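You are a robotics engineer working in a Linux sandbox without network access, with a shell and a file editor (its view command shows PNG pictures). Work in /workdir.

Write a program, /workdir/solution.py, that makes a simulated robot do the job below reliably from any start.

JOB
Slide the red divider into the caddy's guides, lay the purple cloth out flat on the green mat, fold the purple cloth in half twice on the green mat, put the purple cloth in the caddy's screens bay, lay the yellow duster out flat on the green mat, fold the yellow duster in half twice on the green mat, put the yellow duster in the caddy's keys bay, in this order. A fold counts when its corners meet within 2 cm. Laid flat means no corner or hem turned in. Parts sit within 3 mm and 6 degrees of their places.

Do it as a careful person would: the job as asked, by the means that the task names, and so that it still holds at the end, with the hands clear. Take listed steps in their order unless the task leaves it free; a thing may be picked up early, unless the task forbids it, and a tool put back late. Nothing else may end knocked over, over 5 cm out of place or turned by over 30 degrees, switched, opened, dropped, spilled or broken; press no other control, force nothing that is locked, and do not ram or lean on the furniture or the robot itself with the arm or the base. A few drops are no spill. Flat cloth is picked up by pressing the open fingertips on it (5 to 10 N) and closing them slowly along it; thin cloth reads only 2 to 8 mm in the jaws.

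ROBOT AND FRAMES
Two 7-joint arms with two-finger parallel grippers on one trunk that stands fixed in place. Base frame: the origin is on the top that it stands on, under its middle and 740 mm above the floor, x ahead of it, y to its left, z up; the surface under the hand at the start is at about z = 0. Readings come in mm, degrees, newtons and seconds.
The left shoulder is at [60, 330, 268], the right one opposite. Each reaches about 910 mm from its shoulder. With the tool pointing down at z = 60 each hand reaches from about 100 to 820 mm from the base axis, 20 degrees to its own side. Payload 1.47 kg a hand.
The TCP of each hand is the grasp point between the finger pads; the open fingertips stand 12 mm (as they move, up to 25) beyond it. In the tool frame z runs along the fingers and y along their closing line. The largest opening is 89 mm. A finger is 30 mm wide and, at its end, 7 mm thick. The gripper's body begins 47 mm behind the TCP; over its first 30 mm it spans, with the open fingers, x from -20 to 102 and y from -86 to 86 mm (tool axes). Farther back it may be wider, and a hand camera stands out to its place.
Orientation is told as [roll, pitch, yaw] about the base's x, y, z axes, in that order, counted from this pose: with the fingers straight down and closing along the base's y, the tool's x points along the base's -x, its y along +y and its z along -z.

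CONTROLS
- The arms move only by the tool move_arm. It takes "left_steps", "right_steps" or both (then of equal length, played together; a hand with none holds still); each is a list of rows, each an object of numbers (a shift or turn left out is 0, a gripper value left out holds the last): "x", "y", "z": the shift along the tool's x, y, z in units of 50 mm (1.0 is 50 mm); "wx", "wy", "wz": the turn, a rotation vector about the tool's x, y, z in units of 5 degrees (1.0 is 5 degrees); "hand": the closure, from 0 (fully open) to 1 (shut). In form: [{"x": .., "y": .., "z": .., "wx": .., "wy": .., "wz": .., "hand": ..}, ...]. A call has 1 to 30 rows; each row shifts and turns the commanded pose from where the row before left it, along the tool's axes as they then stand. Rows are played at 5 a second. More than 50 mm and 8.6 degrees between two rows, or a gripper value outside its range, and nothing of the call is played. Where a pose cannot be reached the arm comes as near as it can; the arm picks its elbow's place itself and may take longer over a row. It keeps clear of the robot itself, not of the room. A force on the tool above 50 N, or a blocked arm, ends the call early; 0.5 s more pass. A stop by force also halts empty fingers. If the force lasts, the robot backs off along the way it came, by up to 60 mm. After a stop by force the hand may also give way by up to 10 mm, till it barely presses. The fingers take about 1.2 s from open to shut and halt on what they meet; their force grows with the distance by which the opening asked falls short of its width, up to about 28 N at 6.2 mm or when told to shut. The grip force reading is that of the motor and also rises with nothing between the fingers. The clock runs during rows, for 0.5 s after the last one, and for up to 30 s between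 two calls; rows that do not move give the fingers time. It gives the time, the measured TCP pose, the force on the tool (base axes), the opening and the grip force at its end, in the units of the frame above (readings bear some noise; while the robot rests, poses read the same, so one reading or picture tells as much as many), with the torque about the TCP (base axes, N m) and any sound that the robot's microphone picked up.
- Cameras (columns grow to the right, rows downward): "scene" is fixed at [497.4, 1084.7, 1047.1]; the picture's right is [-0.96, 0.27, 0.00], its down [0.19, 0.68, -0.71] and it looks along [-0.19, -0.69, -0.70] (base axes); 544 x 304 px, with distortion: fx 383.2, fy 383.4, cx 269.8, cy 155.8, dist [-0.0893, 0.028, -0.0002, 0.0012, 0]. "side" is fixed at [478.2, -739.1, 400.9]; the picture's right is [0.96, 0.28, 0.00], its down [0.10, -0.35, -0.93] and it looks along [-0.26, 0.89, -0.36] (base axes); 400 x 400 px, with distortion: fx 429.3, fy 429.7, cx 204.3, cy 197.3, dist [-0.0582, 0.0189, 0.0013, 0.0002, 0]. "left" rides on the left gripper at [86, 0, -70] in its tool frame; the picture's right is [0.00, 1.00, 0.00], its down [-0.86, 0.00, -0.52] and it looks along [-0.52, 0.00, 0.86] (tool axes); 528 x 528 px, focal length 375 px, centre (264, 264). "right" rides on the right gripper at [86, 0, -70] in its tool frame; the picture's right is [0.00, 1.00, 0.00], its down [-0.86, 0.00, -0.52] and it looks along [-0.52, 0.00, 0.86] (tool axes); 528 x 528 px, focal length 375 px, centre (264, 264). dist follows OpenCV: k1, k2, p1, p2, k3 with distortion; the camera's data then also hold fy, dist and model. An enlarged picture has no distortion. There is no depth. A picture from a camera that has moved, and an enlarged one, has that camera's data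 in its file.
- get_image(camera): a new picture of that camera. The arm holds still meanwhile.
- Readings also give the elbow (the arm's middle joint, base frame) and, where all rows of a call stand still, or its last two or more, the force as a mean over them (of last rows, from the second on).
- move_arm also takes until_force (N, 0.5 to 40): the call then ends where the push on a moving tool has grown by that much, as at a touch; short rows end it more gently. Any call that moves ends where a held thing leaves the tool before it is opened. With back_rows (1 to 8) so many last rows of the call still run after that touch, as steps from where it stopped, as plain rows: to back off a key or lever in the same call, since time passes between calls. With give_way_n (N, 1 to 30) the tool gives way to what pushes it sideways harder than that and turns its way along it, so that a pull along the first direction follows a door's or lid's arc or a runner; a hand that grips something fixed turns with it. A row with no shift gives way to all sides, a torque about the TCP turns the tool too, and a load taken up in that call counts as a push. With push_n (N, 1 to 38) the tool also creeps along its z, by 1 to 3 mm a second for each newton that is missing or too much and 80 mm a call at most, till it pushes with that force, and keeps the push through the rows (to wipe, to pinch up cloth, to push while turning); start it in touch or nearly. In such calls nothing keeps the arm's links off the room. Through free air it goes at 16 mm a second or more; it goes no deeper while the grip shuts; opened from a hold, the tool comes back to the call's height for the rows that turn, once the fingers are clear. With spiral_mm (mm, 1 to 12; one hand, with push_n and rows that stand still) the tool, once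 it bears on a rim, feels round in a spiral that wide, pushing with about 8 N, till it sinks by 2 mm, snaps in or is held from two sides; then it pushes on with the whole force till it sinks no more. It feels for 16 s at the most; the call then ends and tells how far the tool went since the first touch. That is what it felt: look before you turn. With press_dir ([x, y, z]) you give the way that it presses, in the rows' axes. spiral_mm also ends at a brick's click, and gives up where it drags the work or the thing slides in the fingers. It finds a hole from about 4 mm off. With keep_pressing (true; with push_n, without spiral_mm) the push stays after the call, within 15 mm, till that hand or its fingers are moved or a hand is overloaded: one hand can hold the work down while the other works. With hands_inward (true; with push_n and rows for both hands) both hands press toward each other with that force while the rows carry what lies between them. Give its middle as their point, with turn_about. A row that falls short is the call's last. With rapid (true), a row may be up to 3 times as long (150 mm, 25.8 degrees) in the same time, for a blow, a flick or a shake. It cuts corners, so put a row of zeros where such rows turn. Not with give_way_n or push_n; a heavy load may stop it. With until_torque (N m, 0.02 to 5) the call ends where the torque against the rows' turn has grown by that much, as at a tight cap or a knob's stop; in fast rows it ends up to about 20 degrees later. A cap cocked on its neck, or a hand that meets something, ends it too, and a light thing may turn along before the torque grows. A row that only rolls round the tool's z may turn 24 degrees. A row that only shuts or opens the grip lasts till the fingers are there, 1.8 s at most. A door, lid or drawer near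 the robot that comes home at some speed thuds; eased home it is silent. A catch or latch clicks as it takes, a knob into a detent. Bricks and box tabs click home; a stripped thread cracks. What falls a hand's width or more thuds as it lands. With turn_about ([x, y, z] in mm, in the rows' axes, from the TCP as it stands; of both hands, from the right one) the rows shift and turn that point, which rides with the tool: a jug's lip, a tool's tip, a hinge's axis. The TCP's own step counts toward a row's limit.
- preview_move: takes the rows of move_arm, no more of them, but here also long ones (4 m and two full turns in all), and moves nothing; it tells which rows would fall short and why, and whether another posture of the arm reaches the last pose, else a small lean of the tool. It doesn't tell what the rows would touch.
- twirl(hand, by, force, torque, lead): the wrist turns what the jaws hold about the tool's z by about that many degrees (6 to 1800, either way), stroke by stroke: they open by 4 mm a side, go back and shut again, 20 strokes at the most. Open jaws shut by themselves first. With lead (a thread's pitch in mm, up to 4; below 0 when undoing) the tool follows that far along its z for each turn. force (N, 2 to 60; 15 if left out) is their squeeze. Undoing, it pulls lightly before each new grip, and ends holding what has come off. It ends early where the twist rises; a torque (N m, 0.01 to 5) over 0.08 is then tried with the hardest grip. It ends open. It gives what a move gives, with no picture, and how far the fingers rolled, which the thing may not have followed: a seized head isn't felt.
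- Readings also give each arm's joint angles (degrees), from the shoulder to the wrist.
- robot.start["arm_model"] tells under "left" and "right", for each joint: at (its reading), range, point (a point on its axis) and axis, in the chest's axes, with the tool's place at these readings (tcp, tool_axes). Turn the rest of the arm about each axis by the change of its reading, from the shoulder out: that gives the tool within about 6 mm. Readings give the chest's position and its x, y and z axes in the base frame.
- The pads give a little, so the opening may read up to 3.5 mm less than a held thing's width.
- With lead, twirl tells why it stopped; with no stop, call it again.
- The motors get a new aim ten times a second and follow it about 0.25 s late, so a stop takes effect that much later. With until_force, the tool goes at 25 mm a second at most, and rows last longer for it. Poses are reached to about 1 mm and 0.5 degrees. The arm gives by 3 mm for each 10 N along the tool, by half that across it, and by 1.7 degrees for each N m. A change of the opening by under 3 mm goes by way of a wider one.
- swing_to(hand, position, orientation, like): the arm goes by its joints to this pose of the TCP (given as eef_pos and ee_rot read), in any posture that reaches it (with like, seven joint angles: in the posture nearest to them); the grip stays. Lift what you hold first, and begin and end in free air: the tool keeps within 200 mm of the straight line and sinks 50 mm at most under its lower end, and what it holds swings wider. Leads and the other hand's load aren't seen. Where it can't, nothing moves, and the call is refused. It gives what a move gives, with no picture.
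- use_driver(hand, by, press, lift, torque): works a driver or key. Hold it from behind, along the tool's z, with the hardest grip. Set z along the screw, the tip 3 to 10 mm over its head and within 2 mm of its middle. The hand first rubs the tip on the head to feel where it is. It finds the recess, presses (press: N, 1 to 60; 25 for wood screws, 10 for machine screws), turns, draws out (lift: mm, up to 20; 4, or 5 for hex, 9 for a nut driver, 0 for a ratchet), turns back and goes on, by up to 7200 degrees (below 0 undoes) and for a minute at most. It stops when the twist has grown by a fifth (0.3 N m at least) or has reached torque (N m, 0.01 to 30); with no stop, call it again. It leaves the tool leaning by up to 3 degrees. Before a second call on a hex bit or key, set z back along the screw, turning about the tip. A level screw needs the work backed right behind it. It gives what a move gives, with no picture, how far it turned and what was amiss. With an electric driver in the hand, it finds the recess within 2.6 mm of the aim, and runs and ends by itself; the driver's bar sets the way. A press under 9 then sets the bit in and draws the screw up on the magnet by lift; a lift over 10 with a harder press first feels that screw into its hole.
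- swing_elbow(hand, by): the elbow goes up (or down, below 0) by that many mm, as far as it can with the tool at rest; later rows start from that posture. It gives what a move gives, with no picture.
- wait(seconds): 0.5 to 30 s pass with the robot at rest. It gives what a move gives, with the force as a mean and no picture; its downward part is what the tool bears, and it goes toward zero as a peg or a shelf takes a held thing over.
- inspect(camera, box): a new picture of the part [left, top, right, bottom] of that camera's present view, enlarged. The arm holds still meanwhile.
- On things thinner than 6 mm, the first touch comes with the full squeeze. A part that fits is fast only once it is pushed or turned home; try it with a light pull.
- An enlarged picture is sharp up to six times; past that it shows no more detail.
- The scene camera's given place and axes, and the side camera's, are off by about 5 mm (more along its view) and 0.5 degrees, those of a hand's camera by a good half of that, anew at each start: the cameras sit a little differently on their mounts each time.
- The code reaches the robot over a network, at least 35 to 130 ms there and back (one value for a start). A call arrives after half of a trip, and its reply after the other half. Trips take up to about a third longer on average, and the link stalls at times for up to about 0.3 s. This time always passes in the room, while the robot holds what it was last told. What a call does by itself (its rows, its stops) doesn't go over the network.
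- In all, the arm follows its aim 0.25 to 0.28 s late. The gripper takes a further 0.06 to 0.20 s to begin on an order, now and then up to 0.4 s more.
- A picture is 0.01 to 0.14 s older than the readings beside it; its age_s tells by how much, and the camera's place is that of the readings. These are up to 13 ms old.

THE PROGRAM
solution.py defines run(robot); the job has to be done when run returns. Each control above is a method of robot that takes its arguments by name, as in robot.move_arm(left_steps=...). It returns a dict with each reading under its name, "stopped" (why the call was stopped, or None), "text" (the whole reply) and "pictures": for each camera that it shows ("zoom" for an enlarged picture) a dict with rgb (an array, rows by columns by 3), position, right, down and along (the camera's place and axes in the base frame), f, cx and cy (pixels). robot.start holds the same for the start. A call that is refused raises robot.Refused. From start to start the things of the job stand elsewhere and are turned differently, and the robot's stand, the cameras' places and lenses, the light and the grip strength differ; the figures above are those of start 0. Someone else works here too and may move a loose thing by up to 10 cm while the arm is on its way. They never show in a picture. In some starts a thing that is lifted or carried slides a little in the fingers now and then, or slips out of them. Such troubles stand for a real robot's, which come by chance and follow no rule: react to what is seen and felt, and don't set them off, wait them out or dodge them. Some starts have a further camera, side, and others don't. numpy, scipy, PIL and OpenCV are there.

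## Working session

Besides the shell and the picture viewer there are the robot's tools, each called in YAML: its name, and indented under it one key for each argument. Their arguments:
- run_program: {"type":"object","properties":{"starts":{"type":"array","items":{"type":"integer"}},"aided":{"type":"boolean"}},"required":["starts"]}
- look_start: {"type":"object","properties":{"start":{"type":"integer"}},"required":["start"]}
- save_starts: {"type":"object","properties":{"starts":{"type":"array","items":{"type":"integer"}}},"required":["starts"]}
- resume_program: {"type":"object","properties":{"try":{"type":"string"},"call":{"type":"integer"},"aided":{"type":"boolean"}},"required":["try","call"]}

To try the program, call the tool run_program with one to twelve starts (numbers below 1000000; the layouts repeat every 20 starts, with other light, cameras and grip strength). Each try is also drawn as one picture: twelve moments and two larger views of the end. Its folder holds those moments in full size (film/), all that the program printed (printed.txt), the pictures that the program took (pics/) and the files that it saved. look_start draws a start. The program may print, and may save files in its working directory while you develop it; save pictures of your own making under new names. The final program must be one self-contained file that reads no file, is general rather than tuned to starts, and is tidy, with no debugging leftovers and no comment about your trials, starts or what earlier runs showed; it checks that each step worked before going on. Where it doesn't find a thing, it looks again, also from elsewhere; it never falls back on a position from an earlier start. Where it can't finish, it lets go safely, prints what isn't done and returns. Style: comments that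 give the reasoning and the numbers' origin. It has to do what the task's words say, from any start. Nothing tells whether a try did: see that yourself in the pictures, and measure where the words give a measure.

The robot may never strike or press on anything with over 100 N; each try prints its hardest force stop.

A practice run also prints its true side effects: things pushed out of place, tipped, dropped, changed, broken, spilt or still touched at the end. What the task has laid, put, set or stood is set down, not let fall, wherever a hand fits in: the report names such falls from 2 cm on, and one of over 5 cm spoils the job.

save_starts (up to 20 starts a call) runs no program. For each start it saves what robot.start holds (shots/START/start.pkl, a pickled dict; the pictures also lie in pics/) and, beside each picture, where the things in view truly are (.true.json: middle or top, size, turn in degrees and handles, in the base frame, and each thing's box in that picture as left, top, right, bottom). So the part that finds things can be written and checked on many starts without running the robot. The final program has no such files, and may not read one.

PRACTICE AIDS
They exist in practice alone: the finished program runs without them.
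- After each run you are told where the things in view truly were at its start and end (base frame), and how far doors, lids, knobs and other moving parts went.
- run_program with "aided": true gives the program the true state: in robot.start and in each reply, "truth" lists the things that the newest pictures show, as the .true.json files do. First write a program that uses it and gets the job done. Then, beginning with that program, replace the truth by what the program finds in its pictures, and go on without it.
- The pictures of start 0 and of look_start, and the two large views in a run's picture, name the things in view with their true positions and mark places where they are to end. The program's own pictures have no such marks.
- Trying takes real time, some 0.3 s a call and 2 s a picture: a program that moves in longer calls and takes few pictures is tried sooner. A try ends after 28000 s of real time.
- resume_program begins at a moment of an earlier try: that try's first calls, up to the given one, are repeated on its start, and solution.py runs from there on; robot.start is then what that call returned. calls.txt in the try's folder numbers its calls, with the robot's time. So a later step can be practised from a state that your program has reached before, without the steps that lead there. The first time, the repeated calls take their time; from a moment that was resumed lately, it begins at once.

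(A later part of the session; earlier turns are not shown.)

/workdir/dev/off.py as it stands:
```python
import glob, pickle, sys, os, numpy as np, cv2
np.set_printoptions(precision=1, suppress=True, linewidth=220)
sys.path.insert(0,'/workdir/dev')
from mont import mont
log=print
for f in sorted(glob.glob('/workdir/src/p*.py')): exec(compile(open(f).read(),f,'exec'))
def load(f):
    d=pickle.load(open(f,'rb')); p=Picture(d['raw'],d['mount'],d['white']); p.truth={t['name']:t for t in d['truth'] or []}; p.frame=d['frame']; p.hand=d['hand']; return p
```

```bash
cd /workdir && cat src/p0.py src/p1.py src/p4.py src/p7.py
```

```text
"""Fit the divider into the caddy, then spread, fold and stow both cloths.

Everything is found with the two hand cameras, which are first calibrated on
the edges of the mat.  Each step is checked by touch or by sight and is done
again if it has not worked.  Lengths are in mm, angles in degrees, forces in N.
"""
import itertools
from collections import namedtuple

import cv2
import numpy as np
from scipy.ndimage import gaussian_filter1d, maximum_filter1d
from scipy.optimize import least_squares
from scipy.spatial import cKDTree
from scipy.spatial.transform import Rotation

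# The robot, from its description.
HANDS = ("left", "right")
OTHER = {"left": "right", "right": "left"}
SIDE = {"left": 1.0, "right": -1.0}
SHOULDER = {hand: np.array([60.0, 330.0 * SIDE[hand]]) for hand in HANDS}
TOOL_DOWN = np.diag([-1.0, 1.0, -1.0])
CAMERA_IN_TOOL = np.array([86.0, 0.0, -70.0])
WIDE_OPEN = 89.0
FINGERTIP = 25.0  # beyond the TCP, with the fingers less than half open
NEAREST_REACH = 198.0  # nearer to the shoulder, an upright hand meets its own arm

# The things of the job, measured in hand camera pictures.
MAT_TOP = 2.0
CADDY_SIZE = np.array([360.0, 180.0])
CADDY_FLOOR, CADDY_RIM, GUIDE_TOP = 4.0, 45.0, 43.0
GUIDE_SPAN = 164.5  # between the middles of the two pairs of ribs
# The divider as two boxes (middle, size) about the middle of its lower edge.
DIVIDER_PLATE = np.array([[0, 0, 20.0], [171.0, 3.5, 40.0]])
DIVIDER_TAB = np.array([[0, 0, 49.0], [59.0, 11.5, 16.0]])
STAND_SIZE = np.array([120.0, 44.0])
CLOTH_SIDE = 252.0
CLOTH_LAYER = 1.5


class Unfinished(Exception):
    """A step cannot be completed; the message says why."""


# ------------------------------------------------------------------ geometry

def length(v):
    return float(np.linalg.norm(v))


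def unit(v):
    return np.asarray(v, float) / (length(v) + 1e-12)


def heading(v):
    return float(np.degrees(np.arctan2(v[1], v[0])))


def toward(angle):
    return np.array([np.cos(np.radians(angle)), np.sin(np.radians(angle))])


def perp(v):
    return np.array([-v[1], v[0]])


def at(xy, z):
    return np.array([xy[0], xy[1], z], float)


def nearest(angle, to, period=360.0):
    """The equivalent of an angle that lies nearest to another one."""
    return to + (angle - to + period / 2) % period - period / 2


def turned(vector):
    """The matrix of a rotation vector."""
    return Rotation.from_rotvec(vector, degrees=True).as_matrix()


def area(outline):
    return cv2.contourArea(outline.astype(np.float32))


class Rect(namedtuple("Rect", "middle angle size")):
    """A rectangle on the table; size[0] runs along angle."""

    @classmethod
    def around(cls, points):
        middle, size, angle = cv2.minAreaRect(np.asarray(points, np.float32))
        if size[0] < size[1]:
            size, angle = size[::-1], angle + 90
        return cls(np.array(middle), angle, np.array(size))

    @property
    def axes(self):
        return np.array([toward(self.angle), toward(self.angle + 90)])

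    @property
    def corners(self):
        return self.middle + np.array([[1, 1], [-1, 1], [-1, -1], [1, -1]]) * self.size / 2 @ self.axes

    def outside(self, points):
        """How far points lie outside the rectangle (negative: inside)."""
        return (np.abs((points - self.middle) @ self.axes.T) - self.size / 2).max(-1)


# ---------------------------------------------------------------------- arms

# A waypoint of one hand; what is left out stays as it was.  lean is the way
# (x, y) that the wrist stands off the TCP, with the angle as its length.
Way = namedtuple("Way", "place yaw lean gap z rows", defaults=(None,) * 5 + (1,))
UPRIGHT = (0.0, 0.0)


def tool_axes(yaw, lean):
    return turned([-lean[1], lean[0], 0]) @ turned([0, 0, yaw]) @ TOOL_DOWN


def yaw_and_lean(axes):
    up = -axes[:, 2]
    lean = unit(up[:2]) * np.degrees(np.arccos(np.clip(up[2], -1, 1)))
    return heading(-(turned([lean[1], -lean[0], 0]) @ axes)[:, 0]), lean


def easy_yaw(hand, place):
    """The yaw at which the wrist is in the middle of its 350 degrees of travel."""
    return heading(np.asarray(place)[:2] - SHOULDER[hand]) - 180


class Arms:
    """Moves the hands through waypoints given in the base frame."""

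    def __init__(self, robot):
        self.robot = robot
        self.reply = robot.start
        self.aim = {hand: self.measured(hand) for hand in HANDS}

    def frame(self, hand):
        """The measured place and axes of the tool."""
        turn = Rotation.from_euler("xyz", self.reply[hand + "_ee_rot"], degrees=True)
        return np.array(self.reply[hand + "_eef_pos"], float), turn.as_matrix() @ TOOL_DOWN

    def measured(self, hand):
        place, axes = self.frame(hand)
        yaw, lean = yaw_and_lean(axes)
        return np.array([*place, nearest(yaw, easy_yaw(hand, place)), *lean])

    def place(self, hand):
        return self.aim[hand][:3].copy()

    def yaw(self, hand):
        return self.aim[hand][3]

    def gap(self, hand):
        return self.reply[hand + "_opening"]

    def force(self, hand):
        return np.array(self.reply[hand + "_contact_force"])

    def rows(self, paths, step, turn):
        """Cut the hands' paths into rows of at most that step and turn."""
        paths = {hand: [path] if isinstance(path, Way) else path for hand, path in paths.items()}
        now = {hand: self.aim[hand].copy() for hand in paths}
        rows = {hand: [] for hand in paths}
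        for ways in itertools.zip_longest(*paths.values(), fillvalue=Way()):
            goals, count = [], 1
            for hand, way in zip(paths, ways):
                goal = now[hand].copy()
                for first, value in ((0, way.place), (2, way.z), (3, way.yaw), (4, way.lean)):
                    if value is not None:
                        goal[first:first + np.size(value)] = value
                change = goal - now[hand]
                count = int(np.ceil(max(count, way.rows, length(change[:3]) / step, length(change[3:]) / turn)))
                goals.append(goal)
            for hand, way, goal in zip(paths, ways, goals):
                poses = np.linspace(now[hand], goal, count + 1)
                for a, b in zip(poses, poses[1:]):
                    axes = tool_axes(a[3], a[4:])
                    shift = axes.T @ (b - a)[:3]
                    spin = Rotation.from_matrix(axes.T @ tool_axes(b[3], b[4:])).as_rotvec(degrees=True)
                    row = dict(zip(("x", "y", "z", "wx", "wy", "wz"), map(float, [*shift / 50, *spin / 5])))
                    if way.gap is not None:
                        row["hand"] = float(np.clip(1 - way.gap / WIDE_OPEN, 0, 1))
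                    rows[hand].append(row)
                now[hand] = goal
        return rows, now

    def can(self, paths):
        """Whether the arms reach all these waypoints."""
        rows, _ = self.rows(paths, 400, 60)
        try:
            reply = self.robot.preview_move(**{hand + "_steps": r[:30] for hand, r in rows.items()})
        except self.robot.Refused:
            return False
        if "fall short" in reply["text"]: log("   preview", len(next(iter(rows.values()))), reply["text"][:250].replace("\n", " | "))  # DEV
        return "fall short" not in reply["text"]

    def go(self, paths, step=45.0, turn=8.0, rest=0, **options):
        """Follow the paths, then stand for rest rows.  False if they were cut short."""
        rows, goals = self.rows(paths, step, turn)
        rows = {hand: r + [{"x": 0.0}] * rest for hand, r in rows.items()}
        for first in range(0, max(map(len, rows.values())), 30):
            steps = {hand + "_steps": r[first:first + 30] for hand, r in rows.items()}
            self.reply = self.robot.move_arm(**steps, **options)
            log_move(self, steps, goals, options)  # DEV
            if self.reply["stopped"]:
                break
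        arrived = not self.reply["stopped"]
        for hand, goal in goals.items():
            # Rows go on from the last aim, unless the arm did not get there.
            seen = self.measured(hand)
            if "push_n" in options:
                goal[2] = seen[2]
            lack = length(seen[:3] - goal[:3]) - 0.3 * length(self.force(hand))  # it gives 3 mm for 10 N
            if self.reply["stopped"] or lack > 8:
                goal, arrived = seen, False
            elif rest and lack > 1.5:
                goal[:3] = seen[:3]
            self.aim[hand] = goal
        return arrived

    def settle(self, hand, spot, yaw):
        """Stand a hand upright over a spot more exactly than one move does (1 mm, 0.5
        degrees), by adding to its aim what it is seen to lack."""
        for _ in range(3):
            seen = self.measured(hand)
            if length(seen[:2] - spot) < 0.45 and length(seen[3:] - (yaw, 0, 0)) < 0.3:
                return
            self.aim[hand] = seen
            self.go({hand: Way(spot, yaw, UPRIGHT)}, step=10, rest=1)


# ------------------------------------------------------------ seeing a cloth

# A place on a cloth's outline and the way into the cloth from there.
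Edge = namedtuple("Edge", "place inward")


class Shape:
    """A cloth as seen from above."""

    def __init__(self, picture, pixels, z):
        self.picture, self.z = picture, z
        self.whole = picture.margin(pixels).min() > 2
        points = picture.on_level(pixels, z)
        if cv2.contourArea(points.astype(np.float32), True) < 0:
            points = points[::-1]
        points = gaussian_filter1d(points, 1.0, axis=0, mode="wrap")
        points = np.vstack([points, points[:1]])
        way = np.r_[0, np.cumsum(np.linalg.norm(np.diff(points, axis=0), axis=1))]
        # Anticlockwise, a point for each mm.
        self.outline = np.stack([np.interp(np.arange(way[-1]), way, c) for c in points.T], 1)
        self.middle = self.outline.mean(0)
        self.cover = area(self.outline) / CLOTH_SIDE ** 2
        self.corners = self.fit_corners()

    def fit_corners(self):
        """Where the lines through the middle parts of the four sides meet, anticlockwise."""
        corners = Rect.around(self.outline).corners
        for _ in range(2):
            normals, offsets = [], []
            for a, b in zip(corners, np.roll(corners, -1, 0)):
                along, depth = ((self.outline - a) @ v / length(b - a) ** 2 for v in (b - a, perp(b - a)))
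                side = self.outline[(np.abs(along - 0.5) < 0.36) & (depth < 0.2)]
                if len(side) < 20:
                    return corners
                line = cv2.fitLine(side.astype(np.float32), cv2.DIST_L1, 0, 0.01, 0.01)[:, 0]
                normals.append(perp(line[:2]))
                offsets.append(normals[-1] @ line[2:])
            if max(abs(normals[i - 1] @ normals[i]) for i in range(4)) > 0.4:
                return corners
            corners = np.array([np.linalg.solve([normals[i - 1], normals[i]], [offsets[i - 1], offsets[i]])
                                for i in range(4)], float)
        return corners

    def sides(self):
        """The lengths of the sides; side i runs from corner i to the next."""
        return np.linalg.norm(np.roll(self.corners, -1, 0) - self.corners, axis=1)

    def missing(self):
        """How far the cloth stays short of each corner."""
        return cKDTree(self.outline).query(self.corners)[0]

    def crooked(self):
        """How far each hem strays from its line."""
        lines = np.linspace(self.corners, np.roll(self.corners, -1, 0), 41)[5:-5]
        return cKDTree(self.outline).query(lines)[0].max(0)

    def side_edge(self, i, share=0.5):
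        """The point at that share of side i."""
        a, b = self.corners[i % 4], self.corners[(i + 1) % 4]
        return Edge(a + (b - a) * share, unit(perp(b - a)))

    def side_toward(self, direction):
        return int(np.argmax((self.corners + np.roll(self.corners, -1, 0)) @ direction))

    def point(self, index):
        return self.outline[np.mod(index, len(self.outline))]

    def index(self, place):
        return int(np.argmin(np.linalg.norm(self.outline - place, axis=1)))

    def turns(self, reach):
        """By how much the outline turns at each point, taken over that reach to either side."""
        a, b = self.outline - np.roll(self.outline, reach, 0), np.roll(self.outline, -reach, 0) - self.outline
        return np.degrees(np.arctan2(a[:, 0] * b[:, 1] - a[:, 1] * b[:, 0], (a * b).sum(1)))

    def tips(self):
        """The indices at which the outline turns by over 35 degrees."""
        turns = (self.turns(8) + self.turns(20)) / 2
        return np.flatnonzero((turns == maximum_filter1d(turns, 31, mode="wrap")) & (turns > 35))

    def cornerlike(self, tip):
        """The cloth's own corners stand far out and are square at any reach (78 degrees, with blur)."""
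        return length(self.point(tip) - self.middle) - sum(abs(self.turns(reach)[tip] - 78) for reach in (8, 16, 24))

    def hem(self, tip, way, inset):
        """The edge at that inset from a tip, going anticlockwise (way 1) or clockwise (-1)."""
        edge = self.point(tip + way * (max(6, inset - 16) + np.arange(32)))
        inward, middle = way * unit(perp(edge[-1] - edge[0])), self.point(tip + way * inset)
        return Edge(middle + inward * ((edge - middle) @ inward).min(), inward)

    def bulge(self, first, count):
        """How far a stretch of the outline strays from its chord."""
        points = self.point(first + np.sign(count) * np.arange(abs(count) + 1)) - self.point(first)
        return np.abs(points @ unit(perp(points[-1]))).max()

    def straight(self, tip, way):
        """How far the outline runs straight from a tip."""
        return next((count for count in range(20, 140, 4) if self.bulge(tip, way * count) > 7), 140) - 8

    def bare_sides(self):
        """The stretches (flaw, first tip, last tip) that look like a whole side between square corners."""
        found = []
        for first, last in itertools.permutations(self.tips(), 2):
            chord, count = self.point(last) - self.point(first), (last - first) % len(self.outline)
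            if abs(length(chord) - CLOTH_SIDE + 8) < 28 and count < 1.15 * CLOTH_SIDE:
                skew = max(abs((self.point(tip + way * reach) - self.point(tip)) @ unit(chord))
                           for tip, way in ((first, -1), (last, 1)) for reach in (20, 45))
                found.append((self.bulge(first, count) + skew + abs(length(chord) - CLOTH_SIDE + 4) / 2, first, last))
        log("BARE", [(round(f), self.point(a).round().tolist(), self.point(b).round().tolist()) for f, a, b in found])  # DEV
        return [side for side in found if side[0] < 42]


# -------------------------------------------------------------------- the job

def run(robot):
    bench = Bench(robot)
    steps = [("find the green mat", bench.find_mat),
             ("slide the red divider into the guides", lambda: Divider(bench).fit()),
             ("spread, fold and stow the purple cloth", lambda: Cloth(bench, "purple", "purple cloth").put_away(-1)),
             ("spread, fold and stow the yellow duster", lambda: Cloth(bench, "yellow", "yellow duster").put_away(1))]
    try:
        while steps:
            steps[0][1]()
            log("DONE", steps[0][0])  # DEV
            del steps[0]
    except (Unfinished, robot.Refused) as reason:
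        print(f"Not done: {'; '.join(name for name, _ in steps)} ({reason})")
    bench.park(*HANDS)
```

```bash
cd /workdir && cat src/p5.py | sed -n 1,130p; cat dev/q.py dev/b5.py dev/sum.py dev/at.py dev/stages.py tmp/zz.py
```

```text
# ------------------------------------------------------------- the workplace

class Bench:
    """What all steps share: the arms, the cameras and where the mat and caddy are."""

    def __init__(self, robot):
        self.arms = Arms(robot)
        self.eyes = Eyes(robot, self.arms)
        self.mat = self.caddy = self.stand = None

    def park(self, *hands):
        """Take hands up and to their own sides, out of the other's way and view."""
        paths = {}
        for hand in hands:
            now = self.arms.place(hand)
            spot = at(SHOULDER[hand] + (290, 190), 260)
            if length(now - spot) > 15:
                paths[hand] = [Way(z=max(now[2], 130)), Way(spot, easy_yaw(hand, spot), UPRIGHT)]
        if paths:
            self.arms.go(paths)

    def scan(self, first, gap=WIDE_OPEN, hands=HANDS):
        """Pictures of the table: of one spot first, then of all of it, from two directions."""
        spots = [np.array([x, y], float) for x in (300, 460) for y in (-330, -90, 190, 480)]
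        for turn in (0, 70):
            for spot in [first] + sorted(spots, key=lambda s: length(s - first)):
                hand = "left" if spot[1] > 90 else "right"
                if hand in hands:
                    self.park(OTHER[hand])
                    yield self.eyes.look(hand, at(spot, 430), easy_yaw(hand, spot) + turn, gap=gap)

    def sightings(self, colour, least, spot):
        """Places to look for a thing: where it is expected, then wherever a scan shows its colour."""
        yield spot
        for picture in self.scan(spot):
            for pixels in picture.blobs(colour, 15, least)[:1]:
                yield picture.on_level(pixels, 15).mean(0)

    @staticmethod
    def reaches(hand, spot):
        return NEAREST_REACH < length(spot - SHOULDER[hand]) < 700

    def hand_for(self, spot):
        """The hand to work at a spot, with the other one parked."""
        hand = "left" if spot[1] > 0 and self.reaches("left", spot) or not self.reaches("right", spot) else "right"
        self.park(OTHER[hand])
        return hand

    def bay(self, end):
        """The half of the caddy at one end: -1 for SCREENS, 1 for KEYS."""
        return Rect(self.caddy.middle + end * CADDY_SIZE[0] / 4 * self.caddy.axes[0], self.caddy.angle, CADDY_SIZE / (2, 1))

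    def room(self, spots):
        """How far spots are from the caddy's walls, the divider and the divider's stand."""
        walls = self.caddy.outside(spots)
        divider = self.caddy._replace(size=CADDY_SIZE * (0, 1)).outside(spots)
        return np.min([np.abs(walls), divider, self.stand.outside(spots)], 0)

    def free(self, spot):
        return self.room(spot) > 28

    def free_spot(self, shape):
        """Where to take a cloth whose edges are all too near to something."""
        spots = (shape.middle + np.linspace(0, 0.8, 5)[:, None, None] * (shape.outline[::10] - shape.middle)).reshape(-1, 2)
        spot = spots[np.argmax(self.room(spots))]
        if self.room(spot) < 40:
            raise Unfinished("there is no room for the fingers at the cloth")
        return Edge(spot + 14 * self.mat.axes[1], -self.mat.axes[1])

    def glimpse(self, colour, least, otherwise):
        """Where the pictures of the start show a colour, as a first spot to look at."""
        for camera in ("left", "right", "scene", "side"):
            if camera in self.arms.robot.start["pictures"]:
                picture = Picture(self.arms.robot.start["pictures"][camera])
                for pixels in picture.blobs(colour, 15, least)[:1]:
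                    return picture.on_level(pixels, 15).mean(0)
        return np.array(otherwise, float)

    def find_mat(self):
        for picture in self.scan(self.glimpse("green", 60000, (350, 100))):
            for pixels in picture.blobs("green", MAT_TOP, 50000)[:1]:
                spot, seen = Rect.around(picture.on_level(pixels, MAT_TOP)).middle, []
                for hand in HANDS:
                    self.park(OTHER[hand])
                    seen.append(self.eyes.calibrate(hand, spot))
                if all(seen):
                    self.mat = Rect(seen[0].middle, nearest(seen[0].angle, 0, 90), seen[0].size)
                    return
        raise Unfinished("the green mat is not to be seen")

    def find_caddy(self, spot):
        """Find the empty caddy by its labels, then exactly by its guides.  The right hand keeps its grip."""
        for picture in self.scan(spot, None, ["right"]):
            rough = caddy_by_labels(picture)
            if rough is None:
                continue
            self.eyes.go_to("right", at(rough.middle, 260), nearest(rough.angle, -150, 180), gap=None)
            ends = []
            for outward in (rough.angle + 90, rough.angle - 90):
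                near = rough.middle + toward(outward) * GUIDE_SPAN / 2
                ends.append(guide_near(self.eyes.snap("right", at(near, GUIDE_TOP), 70), near, outward))
            if all(end is not None for end in ends) and abs(length(ends[0] - ends[1]) - GUIDE_SPAN) < 3:
                self.caddy = Rect(np.mean(ends, 0), heading(ends[0] - ends[1]) - 90, CADDY_SIZE)
                log("CADDY", self.caddy)  # DEV
                return True
        return False

    def track_caddy(self):
        """Find the caddy again by the divider in it, since a cloth may cover a label."""
        for picture in itertools.chain([self.eyes.snap("right")], self.scan(self.caddy.middle, None, ["right"])):
            for pixels in picture.blobs("red", 30, 600)[:1]:
                rough = Rect.around(picture.on_level(pixels, 30))
                pose = fit_divider([picture], [standing(self.caddy.middle, self.caddy.angle + 90),
                                               standing(rough.middle, rough.angle)], (0, 1, 5))
                if pose:
                    self.caddy = Rect(pose[0][:2], nearest(heading(pose[1][:, 1]), self.caddy.angle, 180), CADDY_SIZE)
                    return True
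        return False


# ---------------------------------------------------------------- the divider

class Divider:
    """Takes the divider by its tab and slides it into the guides."""

    HAND = "right"
    GRIP = 52.0  # TCP over the lower edge: the pads still cover the tab if it slides a little
    CARRY = CADDY_RIM + GRIP + 22  # clear of the rim even then

    def __init__(self, bench):
def quick_bench(robot):
    B = Bench(robot); B.find_mat()
    B.caddy = Rect(np.array([330., -165]), 0., CADDY_SIZE); t = truth("divider stand")
    B.stand = Rect(np.array(t["centre"][:2]), t["yaw"], STAND_SIZE)
    return B
def nth():
    x = truth("divider stand")["centre"][0]
    return int(np.argmin(np.abs(np.array([303, 203, 270, 307, 227, 286, 260, 314, 296, 292]) - x)))
def tcloth(C): return truth(C.colour + (" cloth" if C.colour == "purple" else " duster"))
def dev_run(robot):
    n = nth()
    B = Bench(robot); B.find_mat(); Divider(B).fit()
    for j, (colour, end) in enumerate((("purple", -1), ("yellow", 1))):
        k = n + 4 * j
        o = dict(turn=(70, 145)[(n + j) % 2], bite2=(36., 45., 54.)[k % 3], share=(0.55, 0.7)[k // 3 % 2])
        OPT.update(o, tries=7); log("OPT", *o.values())
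        Cloth(B, colour, colour).put_away(end); log("DONE")
import sys,glob,re,numpy as np,itertools
def spread(c):
    c=np.array(c,float); return max(np.linalg.norm(a-b) for a,b in itertools.combinations(c,2))
def pairs(c):
    c=np.array(c,float); d=lambda i,j:np.linalg.norm(c[i]-c[j])
    return min(max(d(0,1),d(2,3)),max(d(0,3),d(1,2)))
for d in sorted(glob.glob('/workdir/runs/%s_*'%sys.argv[1]),key=lambda d:int(d.split('start')[1])):
    out=[];c=None
    for l in open(d+'/log.txt'):
        l=l.strip()
        m=re.match(r"TRUTH k\d+ (\[\[.*\]\])",l)
        if m: c=eval(m.group(1))
        elif l.startswith('PROBE'): out.append('p')
        elif l.startswith('CADDY'): out.append('C')
        elif l.startswith('SIGHT'): out.append('s')
        elif l.startswith('divider fit'): out.append('f'+l.split()[2].strip('[],')) if float(l.split()[2].strip('[],'))<0.45 else 0
        elif l.startswith('DRAG'): out.append('D')
        elif l.startswith('SPAN'): out.append('S%d'%float(l.split()[1]))
        elif l.startswith('IRON'): out.append('i')
        elif l.startswith('SHIFT'): out.append('sh')
        elif l.startswith('TAKE'):
            g=eval(l[l.index('{'):])
            if min(g.values())<=0.7: out.append('x')
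        elif l.startswith('FLAT'): out.append('FLAT')
        elif l.startswith('FOLD1'): out.append('F1:%d'%(pairs(c) if c else -1))
        elif l.startswith('FOLD2'): out.append('F2:%d'%(spread(c) if c else -1))
        elif l.startswith('STOWED'): out.append('ST:%d'%(spread(c) if c else -1))
        elif l.startswith('PEEK1'): out.append('(%d)'%(pairs(c) if c else -1))
        elif l.startswith('PEEK2') or l.startswith('HANG'): out.append('(%d)'%(spread(c) if c else -1))
        elif l.startswith('OPT'): out.append(l[4:])
        elif l.startswith('LEFT'): out.append('LEFT')
        elif l.startswith('AGAIN'): out.append('AGAIN')
        elif l.startswith('NOTE'): out.append(l[5:])
        elif l.startswith('DONE') and 'mat' not in l: out.append('|')
        elif l.startswith('PRINT'): out.append(l[l.index('('):])
        elif l.startswith('EXC'): out.append('EXC')
        elif 'Error' in l: out.append(l[:100])
        elif l.startswith('END'): out.append('T%d'%float(l.split()[2]))
        elif 'STOP' in l and 'by as much' not in l: out.append('!'+l.split()[0][2:])
    print(d.split('start')[1],' '.join(out))
# at.py RUNNO MARK scale cols half [back]: the SHAPE picture before each MARK line
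import sys; sys.path.insert(0,'/workdir/dev')
from stages import *
ims=[];L=[]
for d in sorted(glob.glob('/workdir/runs/%s_*'%sys.argv[1]),key=lambda d:int(d.split('start')[1])):
    ks=[]
    for l in open(d+'/log.txt'):
        m=re.match(r"SHAPE (k\d+) .*corners (\[\[.*?\]\])",l)
        if m: ks.append((m.group(1),np.mean(eval(m.group(2)),0)))
        if re.match(sys.argv[2],l):
            for b in eval(sys.argv[6]) if len(sys.argv)>6 else [1]:
                k,c=ks[-b]; ims.append(ortho(load(d+'/'+k+'.pkl'),c,float(sys.argv[5]),float(sys.argv[3]),6)); L.append(d.split('start')[1]+' '+k)
cv2.imwrite('/workdir/tmp/m.png',mont(ims,int(sys.argv[4]),None,L))
exec(open('/workdir/dev/off.py').read())
import re
def ortho(p, c=(345,185), half=200, s=0.5, z=3):
    n=int(2*half*s); u=(np.arange(n)+.5)/s-half
    Y,X=np.meshgrid(c[1]-u,c[0]-u)
    uv=p.pixels(np.dstack([X,Y,np.full_like(X,z)])).astype(np.float32)-.5
    im=cv2.remap(np.ascontiguousarray(p.raw["rgb"][:,:,::-1]),uv[...,0],uv[...,1],cv2.INTER_LINEAR)
    im=cv2.convertScaleAbs(im,alpha=min(1.8,235/np.percentile(im,99)))
    for t in p.truth.values():
        for i,k in enumerate(t.get("own_corners",[])):
            u,v=int((c[1]-k[1]+half)*s),int((c[0]-k[0]+half)*s)
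            cv2.circle(im,(u,v),2,(0,0,255),-1); cv2.putText(im,"%d"%i,(u+3,v),0,0.35,(255,255,255),1)
    return im
if __name__=="__main__":
    s=float(sys.argv[1]); cols=int(sys.argv[2]); ims=[];L=[]
    for d in sys.argv[3:]:
        d,_,sl=d.partition(':')
        txt=open(d+'/log.txt').read()
        ks=re.findall(r"SHAPE (k\d+)",txt) or re.findall(r"TRUTH (k\d+).*\nSHAPE",txt)
        if sl: ks=eval("ks[%s]"%sl)
        for k in ks:
            p=load(d+'/'+k+'.pkl'); c=p.place[:2] if abs(p.place[1]-185)>150 else (345,185)
            ims.append(ortho(p,c,s=s)); L.append(d.split('start')[1]+' '+k)
        while len(ims)%cols and not os.environ.get('PACK'): ims.append(ims[0]*0); L.append('')
    cv2.imwrite('/workdir/tmp/m.png',mont(ims,cols,None,L))
import sys; sys.path.insert(0,'/workdir/dev')
from stages import *
ims=[];L=[]
for a in sys.argv[5:]:
    s,k,*xy=a.split(','); p=load('/workdir/runs/%s_start%s/k%03d.pkl'%(sys.argv[1],s,int(k)))
    ims.append(ortho(p,tuple(map(float,xy)) or (352,168),float(sys.argv[2]),float(sys.argv[3]))); L.append(s+' '+k)
    print(a,[(t['top_z'],[c[2] for c in t['own_corners']]) for t in p.truth.values() if 'own_corners' in t and t['centre'][1]<400])
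cv2.imwrite('/workdir/tmp/m.png',mont(ims,int(sys.argv[4]),None,L))
```

```bash
cd /workdir && for s in 20 21 22 26; do echo == $s; grep -E "SHAPE k... cover|LACKS|PLAN|FLAT|PEEK" runs/039_start$s/printed.txt | cut -c1-230; done
```

```text
== 20
== 21
== 22
== 26
```

```bash
cd /workdir && for s in 20 21 22 26 25; do echo == $s; grep -E "SHAPE k... cover|LACKS|PLAN|FLAT|PEEK|NEAT|AGAIN" runs/039_start$s/log.txt | cut -c1-200; done
```

```text
== 20
SHAPE k079 cover 0.21 corners [[197, 607], [183, 417], [285, 410], [298, 600]] sides [191.1 101.8 191.1 101.8] missing [18.9 34.9 15.5 44.5] crooked [29.5 23.2 29.2 35.5]
SHAPE k123 cover 0.99 corners [[235, 283], [245, 32], [489, 39], [490, 291]] sides [251.2 244.1 252.  254.5] missing [1.5 0.4 1.8 0.1] crooked [1.3 1.  2.6 2.2]
PLAN 24.9 {'left': ([467.0, 293.0], -178), 'right': ([259.0, 285.0], -178)} [{'left': -90.09209425876489, 'right': -90.09209425876486}, 0.0]
SHAPE k132 cover 0.99 corners [[235, 283], [245, 32], [489, 39], [490, 291]] sides [251.4 244.3 252.  254.5] missing [1.4 0.2 1.7 0.1] crooked [1.1 1.1 2.5 2.3]
LACKS [1. 2. 1. 1. 0. 1. 0. 2. 0. 0. 0. 0. 0. 2. 7. 5. 3. 2. 1. 0. 1. 1. 0. 2. 2. 1. 1. 1.]
SHAPE k142 cover 0.97 corners [[496, 285], [242, 277], [258, 27], [504, 40]] sides [254.5 250.6 245.7 245.1] missing [0.6 1.6 0.3 5.8] crooked [0.6 1.5 1.1 3.2]
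PLAN 3.7 {'left': ([243.0, 253.0], -86), 'right': ([256.0, 48.0], -266)} [{'left': -90.09209425876489, 'right': -270.09209425876486}, 0.0]
SHAPE k155 cover 0.99 corners [[213, 42], [467, 38], [473, 291], [221, 294]] sides [254.  253.3 252.1 252.1] missing [9.5 7.4 9.3 0.6] crooked [1.1 7.8 0.5 5.2]
PEEK0
SHAPE k171 cover 1.01 corners [[213, 42], [466, 38], [476, 291], [221, 294]] sides [252.9 253.4 255.4 252. ] missing [9.6 3.  4.  0.4] crooked [1.1 3.3 0.7 5.3]
LACKS [0. 1. 1. 1. 2. 2. 1. 1. 2. 3. 1. 1. 2. 1. 0. 0. 0. 0. 0. 0. 0. 1. 2. 1. 0. 1. 0. 4.]
SHAPE k173 cover 1.01 corners [[213, 41], [466, 38], [476, 291], [221, 293]] sides [253.  253.3 255.3 251.9] missing [9.5 3.  4.  0.2] crooked [1.1 3.2 0.6 5.2]
PLAN 12.1 {'left': ([219.0, 234.0], -89), 'right': ([220.0, 62.0], -269)} [{'left': -90.09209425876489, 'right': -270.09209425876486}, -19.0]
SHAPE k186 cover 1.01 corners [[208, 57], [463, 41], [475, 291], [224, 308]] sides [256.  250.6 252.2 251.7] missing [4.3 3.8 0.5 1.7] crooked [0.7 1.8 0.6 1.3]
PEEK0
SHAPE k202 cover 1.01 corners [[208, 57], [462, 41], [479, 292], [224, 308]] sides [254.7 251.1 255.7 251.5] missing [4.3 2.7 1.  1.7] crooked [0.7 1.1 0.7 1.3]
LACKS [2. 2. 1. 1. 1. 1. 2. 1. 1. 1. 1. 2. 1. 1. 1. 1. 1. 0. 1. 1. 2. 1. 2. 1. 1. 1. 1. 1.]
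== 21
SHAPE k059 cover 0.21 corners [[197, 605], [184, 415], [285, 408], [298, 599]] sides [190.9 101.7 190.9 101.7] missing [18.9 34.3 15.3 44.9] crooked [29.1 22.7 29.7 35.8]
SHAPE k103 cover 0.94 corners [[229, 58], [485, 46], [470, 299], [254, 308]] sides [255.8 253.5 216.8 250.7] missing [4.6 1.3 1.  8.4] crooked [ 1.8 13.1  2.6  4.4]
PLAN 13.1 {'left': ([257.0, 287.0], -97), 'right': ([233.0, 82.0], -277)} [{'left': -89.92070687137684, 'right': -269.92070687137686}, 0.0]
SHAPE k109 cover 0.94 corners [[229, 58], [484, 46], [470, 299], [254, 308]] sides [255.9 253.5 216.8 250.6] missing [4.5 1.2 0.9 8.4] crooked [ 1.8 13.2  2.6  4.2]
LACKS [ 0.  1.  1.  2.  2.  1.  1.  2.  7.  9. 14. 21. 15.  2.  6.  1.  2.  2.  1.  0.  3. 16.  8.  4.  1.  1.  0.  1.]
SHAPE k127 cover 0.95 corners [[236, 58], [500, 50], [476, 297], [253, 308]] sides [264.5 248.  223.5 250.7] missing [3.6 9.  5.2 8.1] crooked [ 1.7 11.4  0.9  3.3]
PLAN 10.2 {'left': ([256.0, 287.0], -95), 'right': ([239.0, 82.0], -275)} [{'left': -89.92070687137684, 'right': -269.92070687137686}, 0.0]
SHAPE k133 cover 0.95 corners [[235, 58], [500, 50], [476, 297], [253, 308]] sides [264.8 247.8 223.6 250.7] missing [3.9 9.1 5.3 8.3] crooked [ 1.7 11.3  0.7  3.4]
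LACKS [ 1.  1.  1.  1.  0.  1.  3.  2.  1.  1.  1. 16. 16.  6. 12.  2.  1.  0.  0.  1.  2. 11.  3.  0.  1.  2.  1.  1.]
SHAPE k151 cover 0.91 corners [[266, 61], [525, 58], [492, 294], [274, 312]] sides [259.1 237.7 218.6 250.4] missing [2.6 7.2 1.8 4.4] crooked [ 2.2 17.1  2.4  1.8]
PLAN 7.4 {'left': ([273.0, 286.0], -92), 'right': ([266.0, 86.0], -272)} [{'left': -89.92070687137684, 'right': -269.92070687137686}, 0.0]
SHAPE k164 cover 0.96 corners [[224, 293], [214, 44], [460, 39], [463, 296]] sides [249.5 246.1 256.7 239.4] missing [4.3 3.7 0.5 2.8] crooked [4.4 0.9 1.7 1.4]
PEEK0
SHAPE k180 cover 1.00 corners [[224, 293], [214, 44], [472, 39], [472, 296]] sides [249.5 257.5 257.3 248.4] missing [4.4 3.3 3.1 3.2] crooked [4.4 0.8 2.8 1.4]
LACKS [1. 6. 1. 2. 1. 1. 1. 4. 2. 1. 2. 1. 0. 0. 1. 1. 2. 0. 1. 1. 3. 1. 0. 0. 1. 2. 2. 6.]
== 22
SHAPE k055 cover 0.21 corners [[187, 586], [221, 410], [309, 425], [258, 607]] sides [179.3  89.5 189.3  74.3] missing [10.3  5.5 32.9 21.8] crooked [13.5 22.1 18.4 13.7]
SHAPE k098 cover 1.00 corners [[241, 282], [246, 29], [494, 35], [495, 288]] sides [253.5 248.  252.6 254.7] missing [1.1 5.9 4.  0.4] crooked [2.6 1.1 3.1 1.4]
PLAN 25.9 {'left': ([473.0, 289.0], -178), 'right': ([263.0, 284.0], -178)} [{'left': -90.04220198455403, 'right': -90.04220198455403}, 0.0]
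SHAPE k107 cover 1.00 corners [[241, 282], [246, 29], [494, 35], [495, 287]] sides [253.3 248.  252.4 254.6] missing [1.2 5.9 4.2 0.2] crooked [2.2 0.9 3.1 1.5]
LACKS [ 1.  1.  1.  0.  2.  2.  2.  2.  0.  0.  0.  0.  1.  2. 10.  6.  4.  2.  1.  0.  1.  1.  1.  2.  1.  0.  0.  1.]
SHAPE k117 cover 1.01 corners [[493, 288], [241, 282], [246, 29], [499, 35]] sides [252.4 253.3 252.8 252.7] missing [2.2 1.  6.  5. ] crooked [1.4 2.6 1.1 0.8]
PLAN 10.6 {'left': ([241.0, 259.0], -88), 'right': ([248.0, 54.0], -268)} [{'left': -90.04220198455403, 'right': -270.042201984554}, 0.0]
SHAPE k130 cover 1.01 corners [[207, 47], [463, 33], [470, 288], [219, 301]] sides [256.5 254.9 251.4 253.7] missing [6.2 1.8 7.6 1.8] crooked [0.6 7.  1.2 2.9]
PEEK0
SHAPE k146 cover 1.01 corners [[221, 301], [208, 47], [461, 33], [476, 288]] sides [254.9 253.5 255.5 254.6] missing [1.7 6.5 1.1 2.7] crooked [2.8 1.6 1.9 1. ]
LACKS [1. 1. 2. 2. 2. 0. 2. 1. 1. 1. 1. 2. 1. 0. 1. 1. 0. 1. 1. 2. 0. 1. 0. 1. 1. 1. 1. 1.]
SHAPE k148 cover 1.01 corners [[221, 301], [209, 47], [461, 33], [475, 288]] sides [254.7 253.1 255.5 254.7] missing [1.8 6.2 1.1 2.6] crooked [2.6 1.6 1.8 0.9]
PLAN 10.6 {'left': ([219.0, 241.0], -92), 'right': ([213.0, 71.0], -272)} [{'left': -90.04220198455403, 'right': -270.042201984554}, -19.0]
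SHAPE k161 cover 0.97 corners [[205, 47], [466, 41], [462, 272], [221, 309]] sides [261.1 231.4 244.1 262. ] missing [3.8 6.5 1.4 6. ] crooked [0.9 2.2 1.7 1.8]
PEEK0
SHAPE k177 cover 0.98 corners [[226, 309], [206, 49], [461, 40], [475, 273]] sides [261.3 255.  233.9 251. ] missing [ 5.4  3.8  3.2 13.9] crooked [2.1 1.2 5.2 1.3]
LACKS [ 5.  2.  0.  1.  1.  2.  2.  2.  2.  2.  1.  0.  1.  2.  2.  1.  0.  1.  2.  3. 15. 14. 15. 10.  7.  4.  2.  2.]
== 26
SHAPE k054 cover 0.21 corners [[196, 606], [183, 415], [285, 409], [298, 599]] sides [191.2 101.9 191.2 101.9] missing [18.8 34.6 15.5 44.9] crooked [29.4 23.  29.5 35.9]
SHAPE k078 cover 0.93 corners [[235, 304], [228, 48], [459, 58], [489, 289]] sides [255.9 230.8 233.1 254.2] missing [2.8 6.4 1.6 1.7] crooked [ 2.3  2.4 12.5  2.7]
PLAN 12.9 {'left': ([234.0, 254.0], -91), 'right': ([231.0, 72.0], -271)} [{'left': -89.92931518976656, 'right': -269.92931518976656}, -15.0]
SHAPE k091 cover 1.01 corners [[457, 288], [201, 268], [221, 16], [475, 37]] sides [256.7 252.6 254.6 251.9] missing [0.4 1.3 4.2 5.7] crooked [1.  0.8 0.6 5.4]
PEEK0
SHAPE k107 cover 1.02 corners [[456, 288], [202, 268], [222, 16], [479, 37]] sides [255.3 252.7 257.5 251.9] missing [1.1 1.6 4.  3.9] crooked [1.1 0.8 0.8 0.7]
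LACKS [1. 0. 0. 1. 0. 1. 2. 1. 1. 1. 1. 1. 2. 1. 2. 1. 1. 1. 1. 1. 2. 0. 2. 1. 1. 1. 1. 2.]
SHAPE k109 cover 1.02 corners [[457, 288], [202, 268], [223, 16], [479, 37]] sides [255.1 252.4 257.4 251.9] missing [1.  1.6 3.9 4.1] crooked [1.  0.8 0.7 0.8]
PLAN 8.3 {'left': ([207.0, 209.0], -85), 'right': ([221.0, 39.0], -265)} [{'left': -89.92931518976656, 'right': -269.92931518976656}, -19.0]
SHAPE k122 cover 1.00 corners [[217, 38], [474, 42], [470, 290], [219, 292]] sides [257.  248.1 250.1 253.9] missing [2.7 4.1 0.7 1.1] crooked [1.5 5.2 1.6 0.7]
PEEK0
SHAPE k138 cover 1.01 corners [[217, 38], [473, 41], [475, 290], [219, 292]] sides [256.2 249.2 255.8 253.7] missing [2.6 1.3 0.9 1.1] crooked [1.  1.1 1.7 0.5]
LACKS [2. 0. 0. 1. 1. 3. 4. 2. 1. 0. 1. 1. 0. 2. 1. 1. 0. 1. 0. 1. 2. 1. 2. 2. 2. 2. 2. 1.]
SHAPE k140 cover 1.01 corners [[217, 38], [474, 41], [475, 290], [220, 291]] sides [256.4 249.2 255.6 253.6] missing [2.7 1.3 0.9 0.8] crooked [1.  1.1 1.9 0.6]
PLAN 7.7 {'left': ([219.0, 233.0], -90), 'right': ([218.0, 59.0], -270)} [{'left': -89.92931518976656, 'right': -269.92931518976656}, -19.0]
SHAPE k153 cover 1.00 corners [[464, 286], [204, 275], [222, 19], [466, 39]] sides [260.7 256.5 244.8 247.5] missing [3.8 3.5 1.  1.5] crooked [0.6 1.7 1.1 2.2]
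PEEK0
SHAPE k169 cover 1.01 corners [[459, 286], [204, 275], [222, 19], [477, 39]] sides [255.3 256.3 256.1 247.6] missing [0.2 3.4 1.1 2.8] crooked [0.5 1.6 1.  2.5]
LACKS [4. 2. 1. 1. 0. 1. 2. 1. 1. 2. 2. 1. 1. 1. 1. 1. 1. 0. 0. 1. 1. 1. 1. 1. 1. 0. 0. 2.]
== 25
SHAPE k072 cover 0.21 corners [[195, 606], [182, 414], [285, 408], [297, 599]] sides [191.9 102.4 191.9 102.4] missing [19.1 34.7 15.6 45. ] crooked [29.4 23.  29.6 36. ]
SHAPE k098 cover 0.97 corners [[245, 296], [240, 41], [492, 43], [478, 298]] sides [255.5 252.1 255.6 232.6] missing [1.  5.  3.9 5. ] crooked [2.7 1.1 3.1 1.8]
PLAN 26.7 {'left': ([266.0, 42.0], -181), 'right': ([465.0, 41.0], -181)} [{'left': -269.88352842469874, 'right': -269.88352842469874}, 0.0]
SHAPE k114 cover 0.98 corners [[215, 285], [217, 32], [462, 30], [461, 287]] sides [252.1 245.7 257.1 245.7] missing [1.2 5.8 0.4 1.2] crooked [1.  1.6 0.8 0.5]
PEEK0
SHAPE k130 cover 1.02 corners [[220, 284], [218, 33], [471, 29], [478, 286]] sides [250.6 252.9 256.9 257.8] missing [1.5 6.  0.4 5.2] crooked [0.9 2.1 2.4 0.8]
FLAT
AGAIN
```

```bash
cd /workdir && python3 dev/stages.py 0.42 11 runs/039_start2{0,1,2,3,6,7}:-11:
```

```text
(no output)
```

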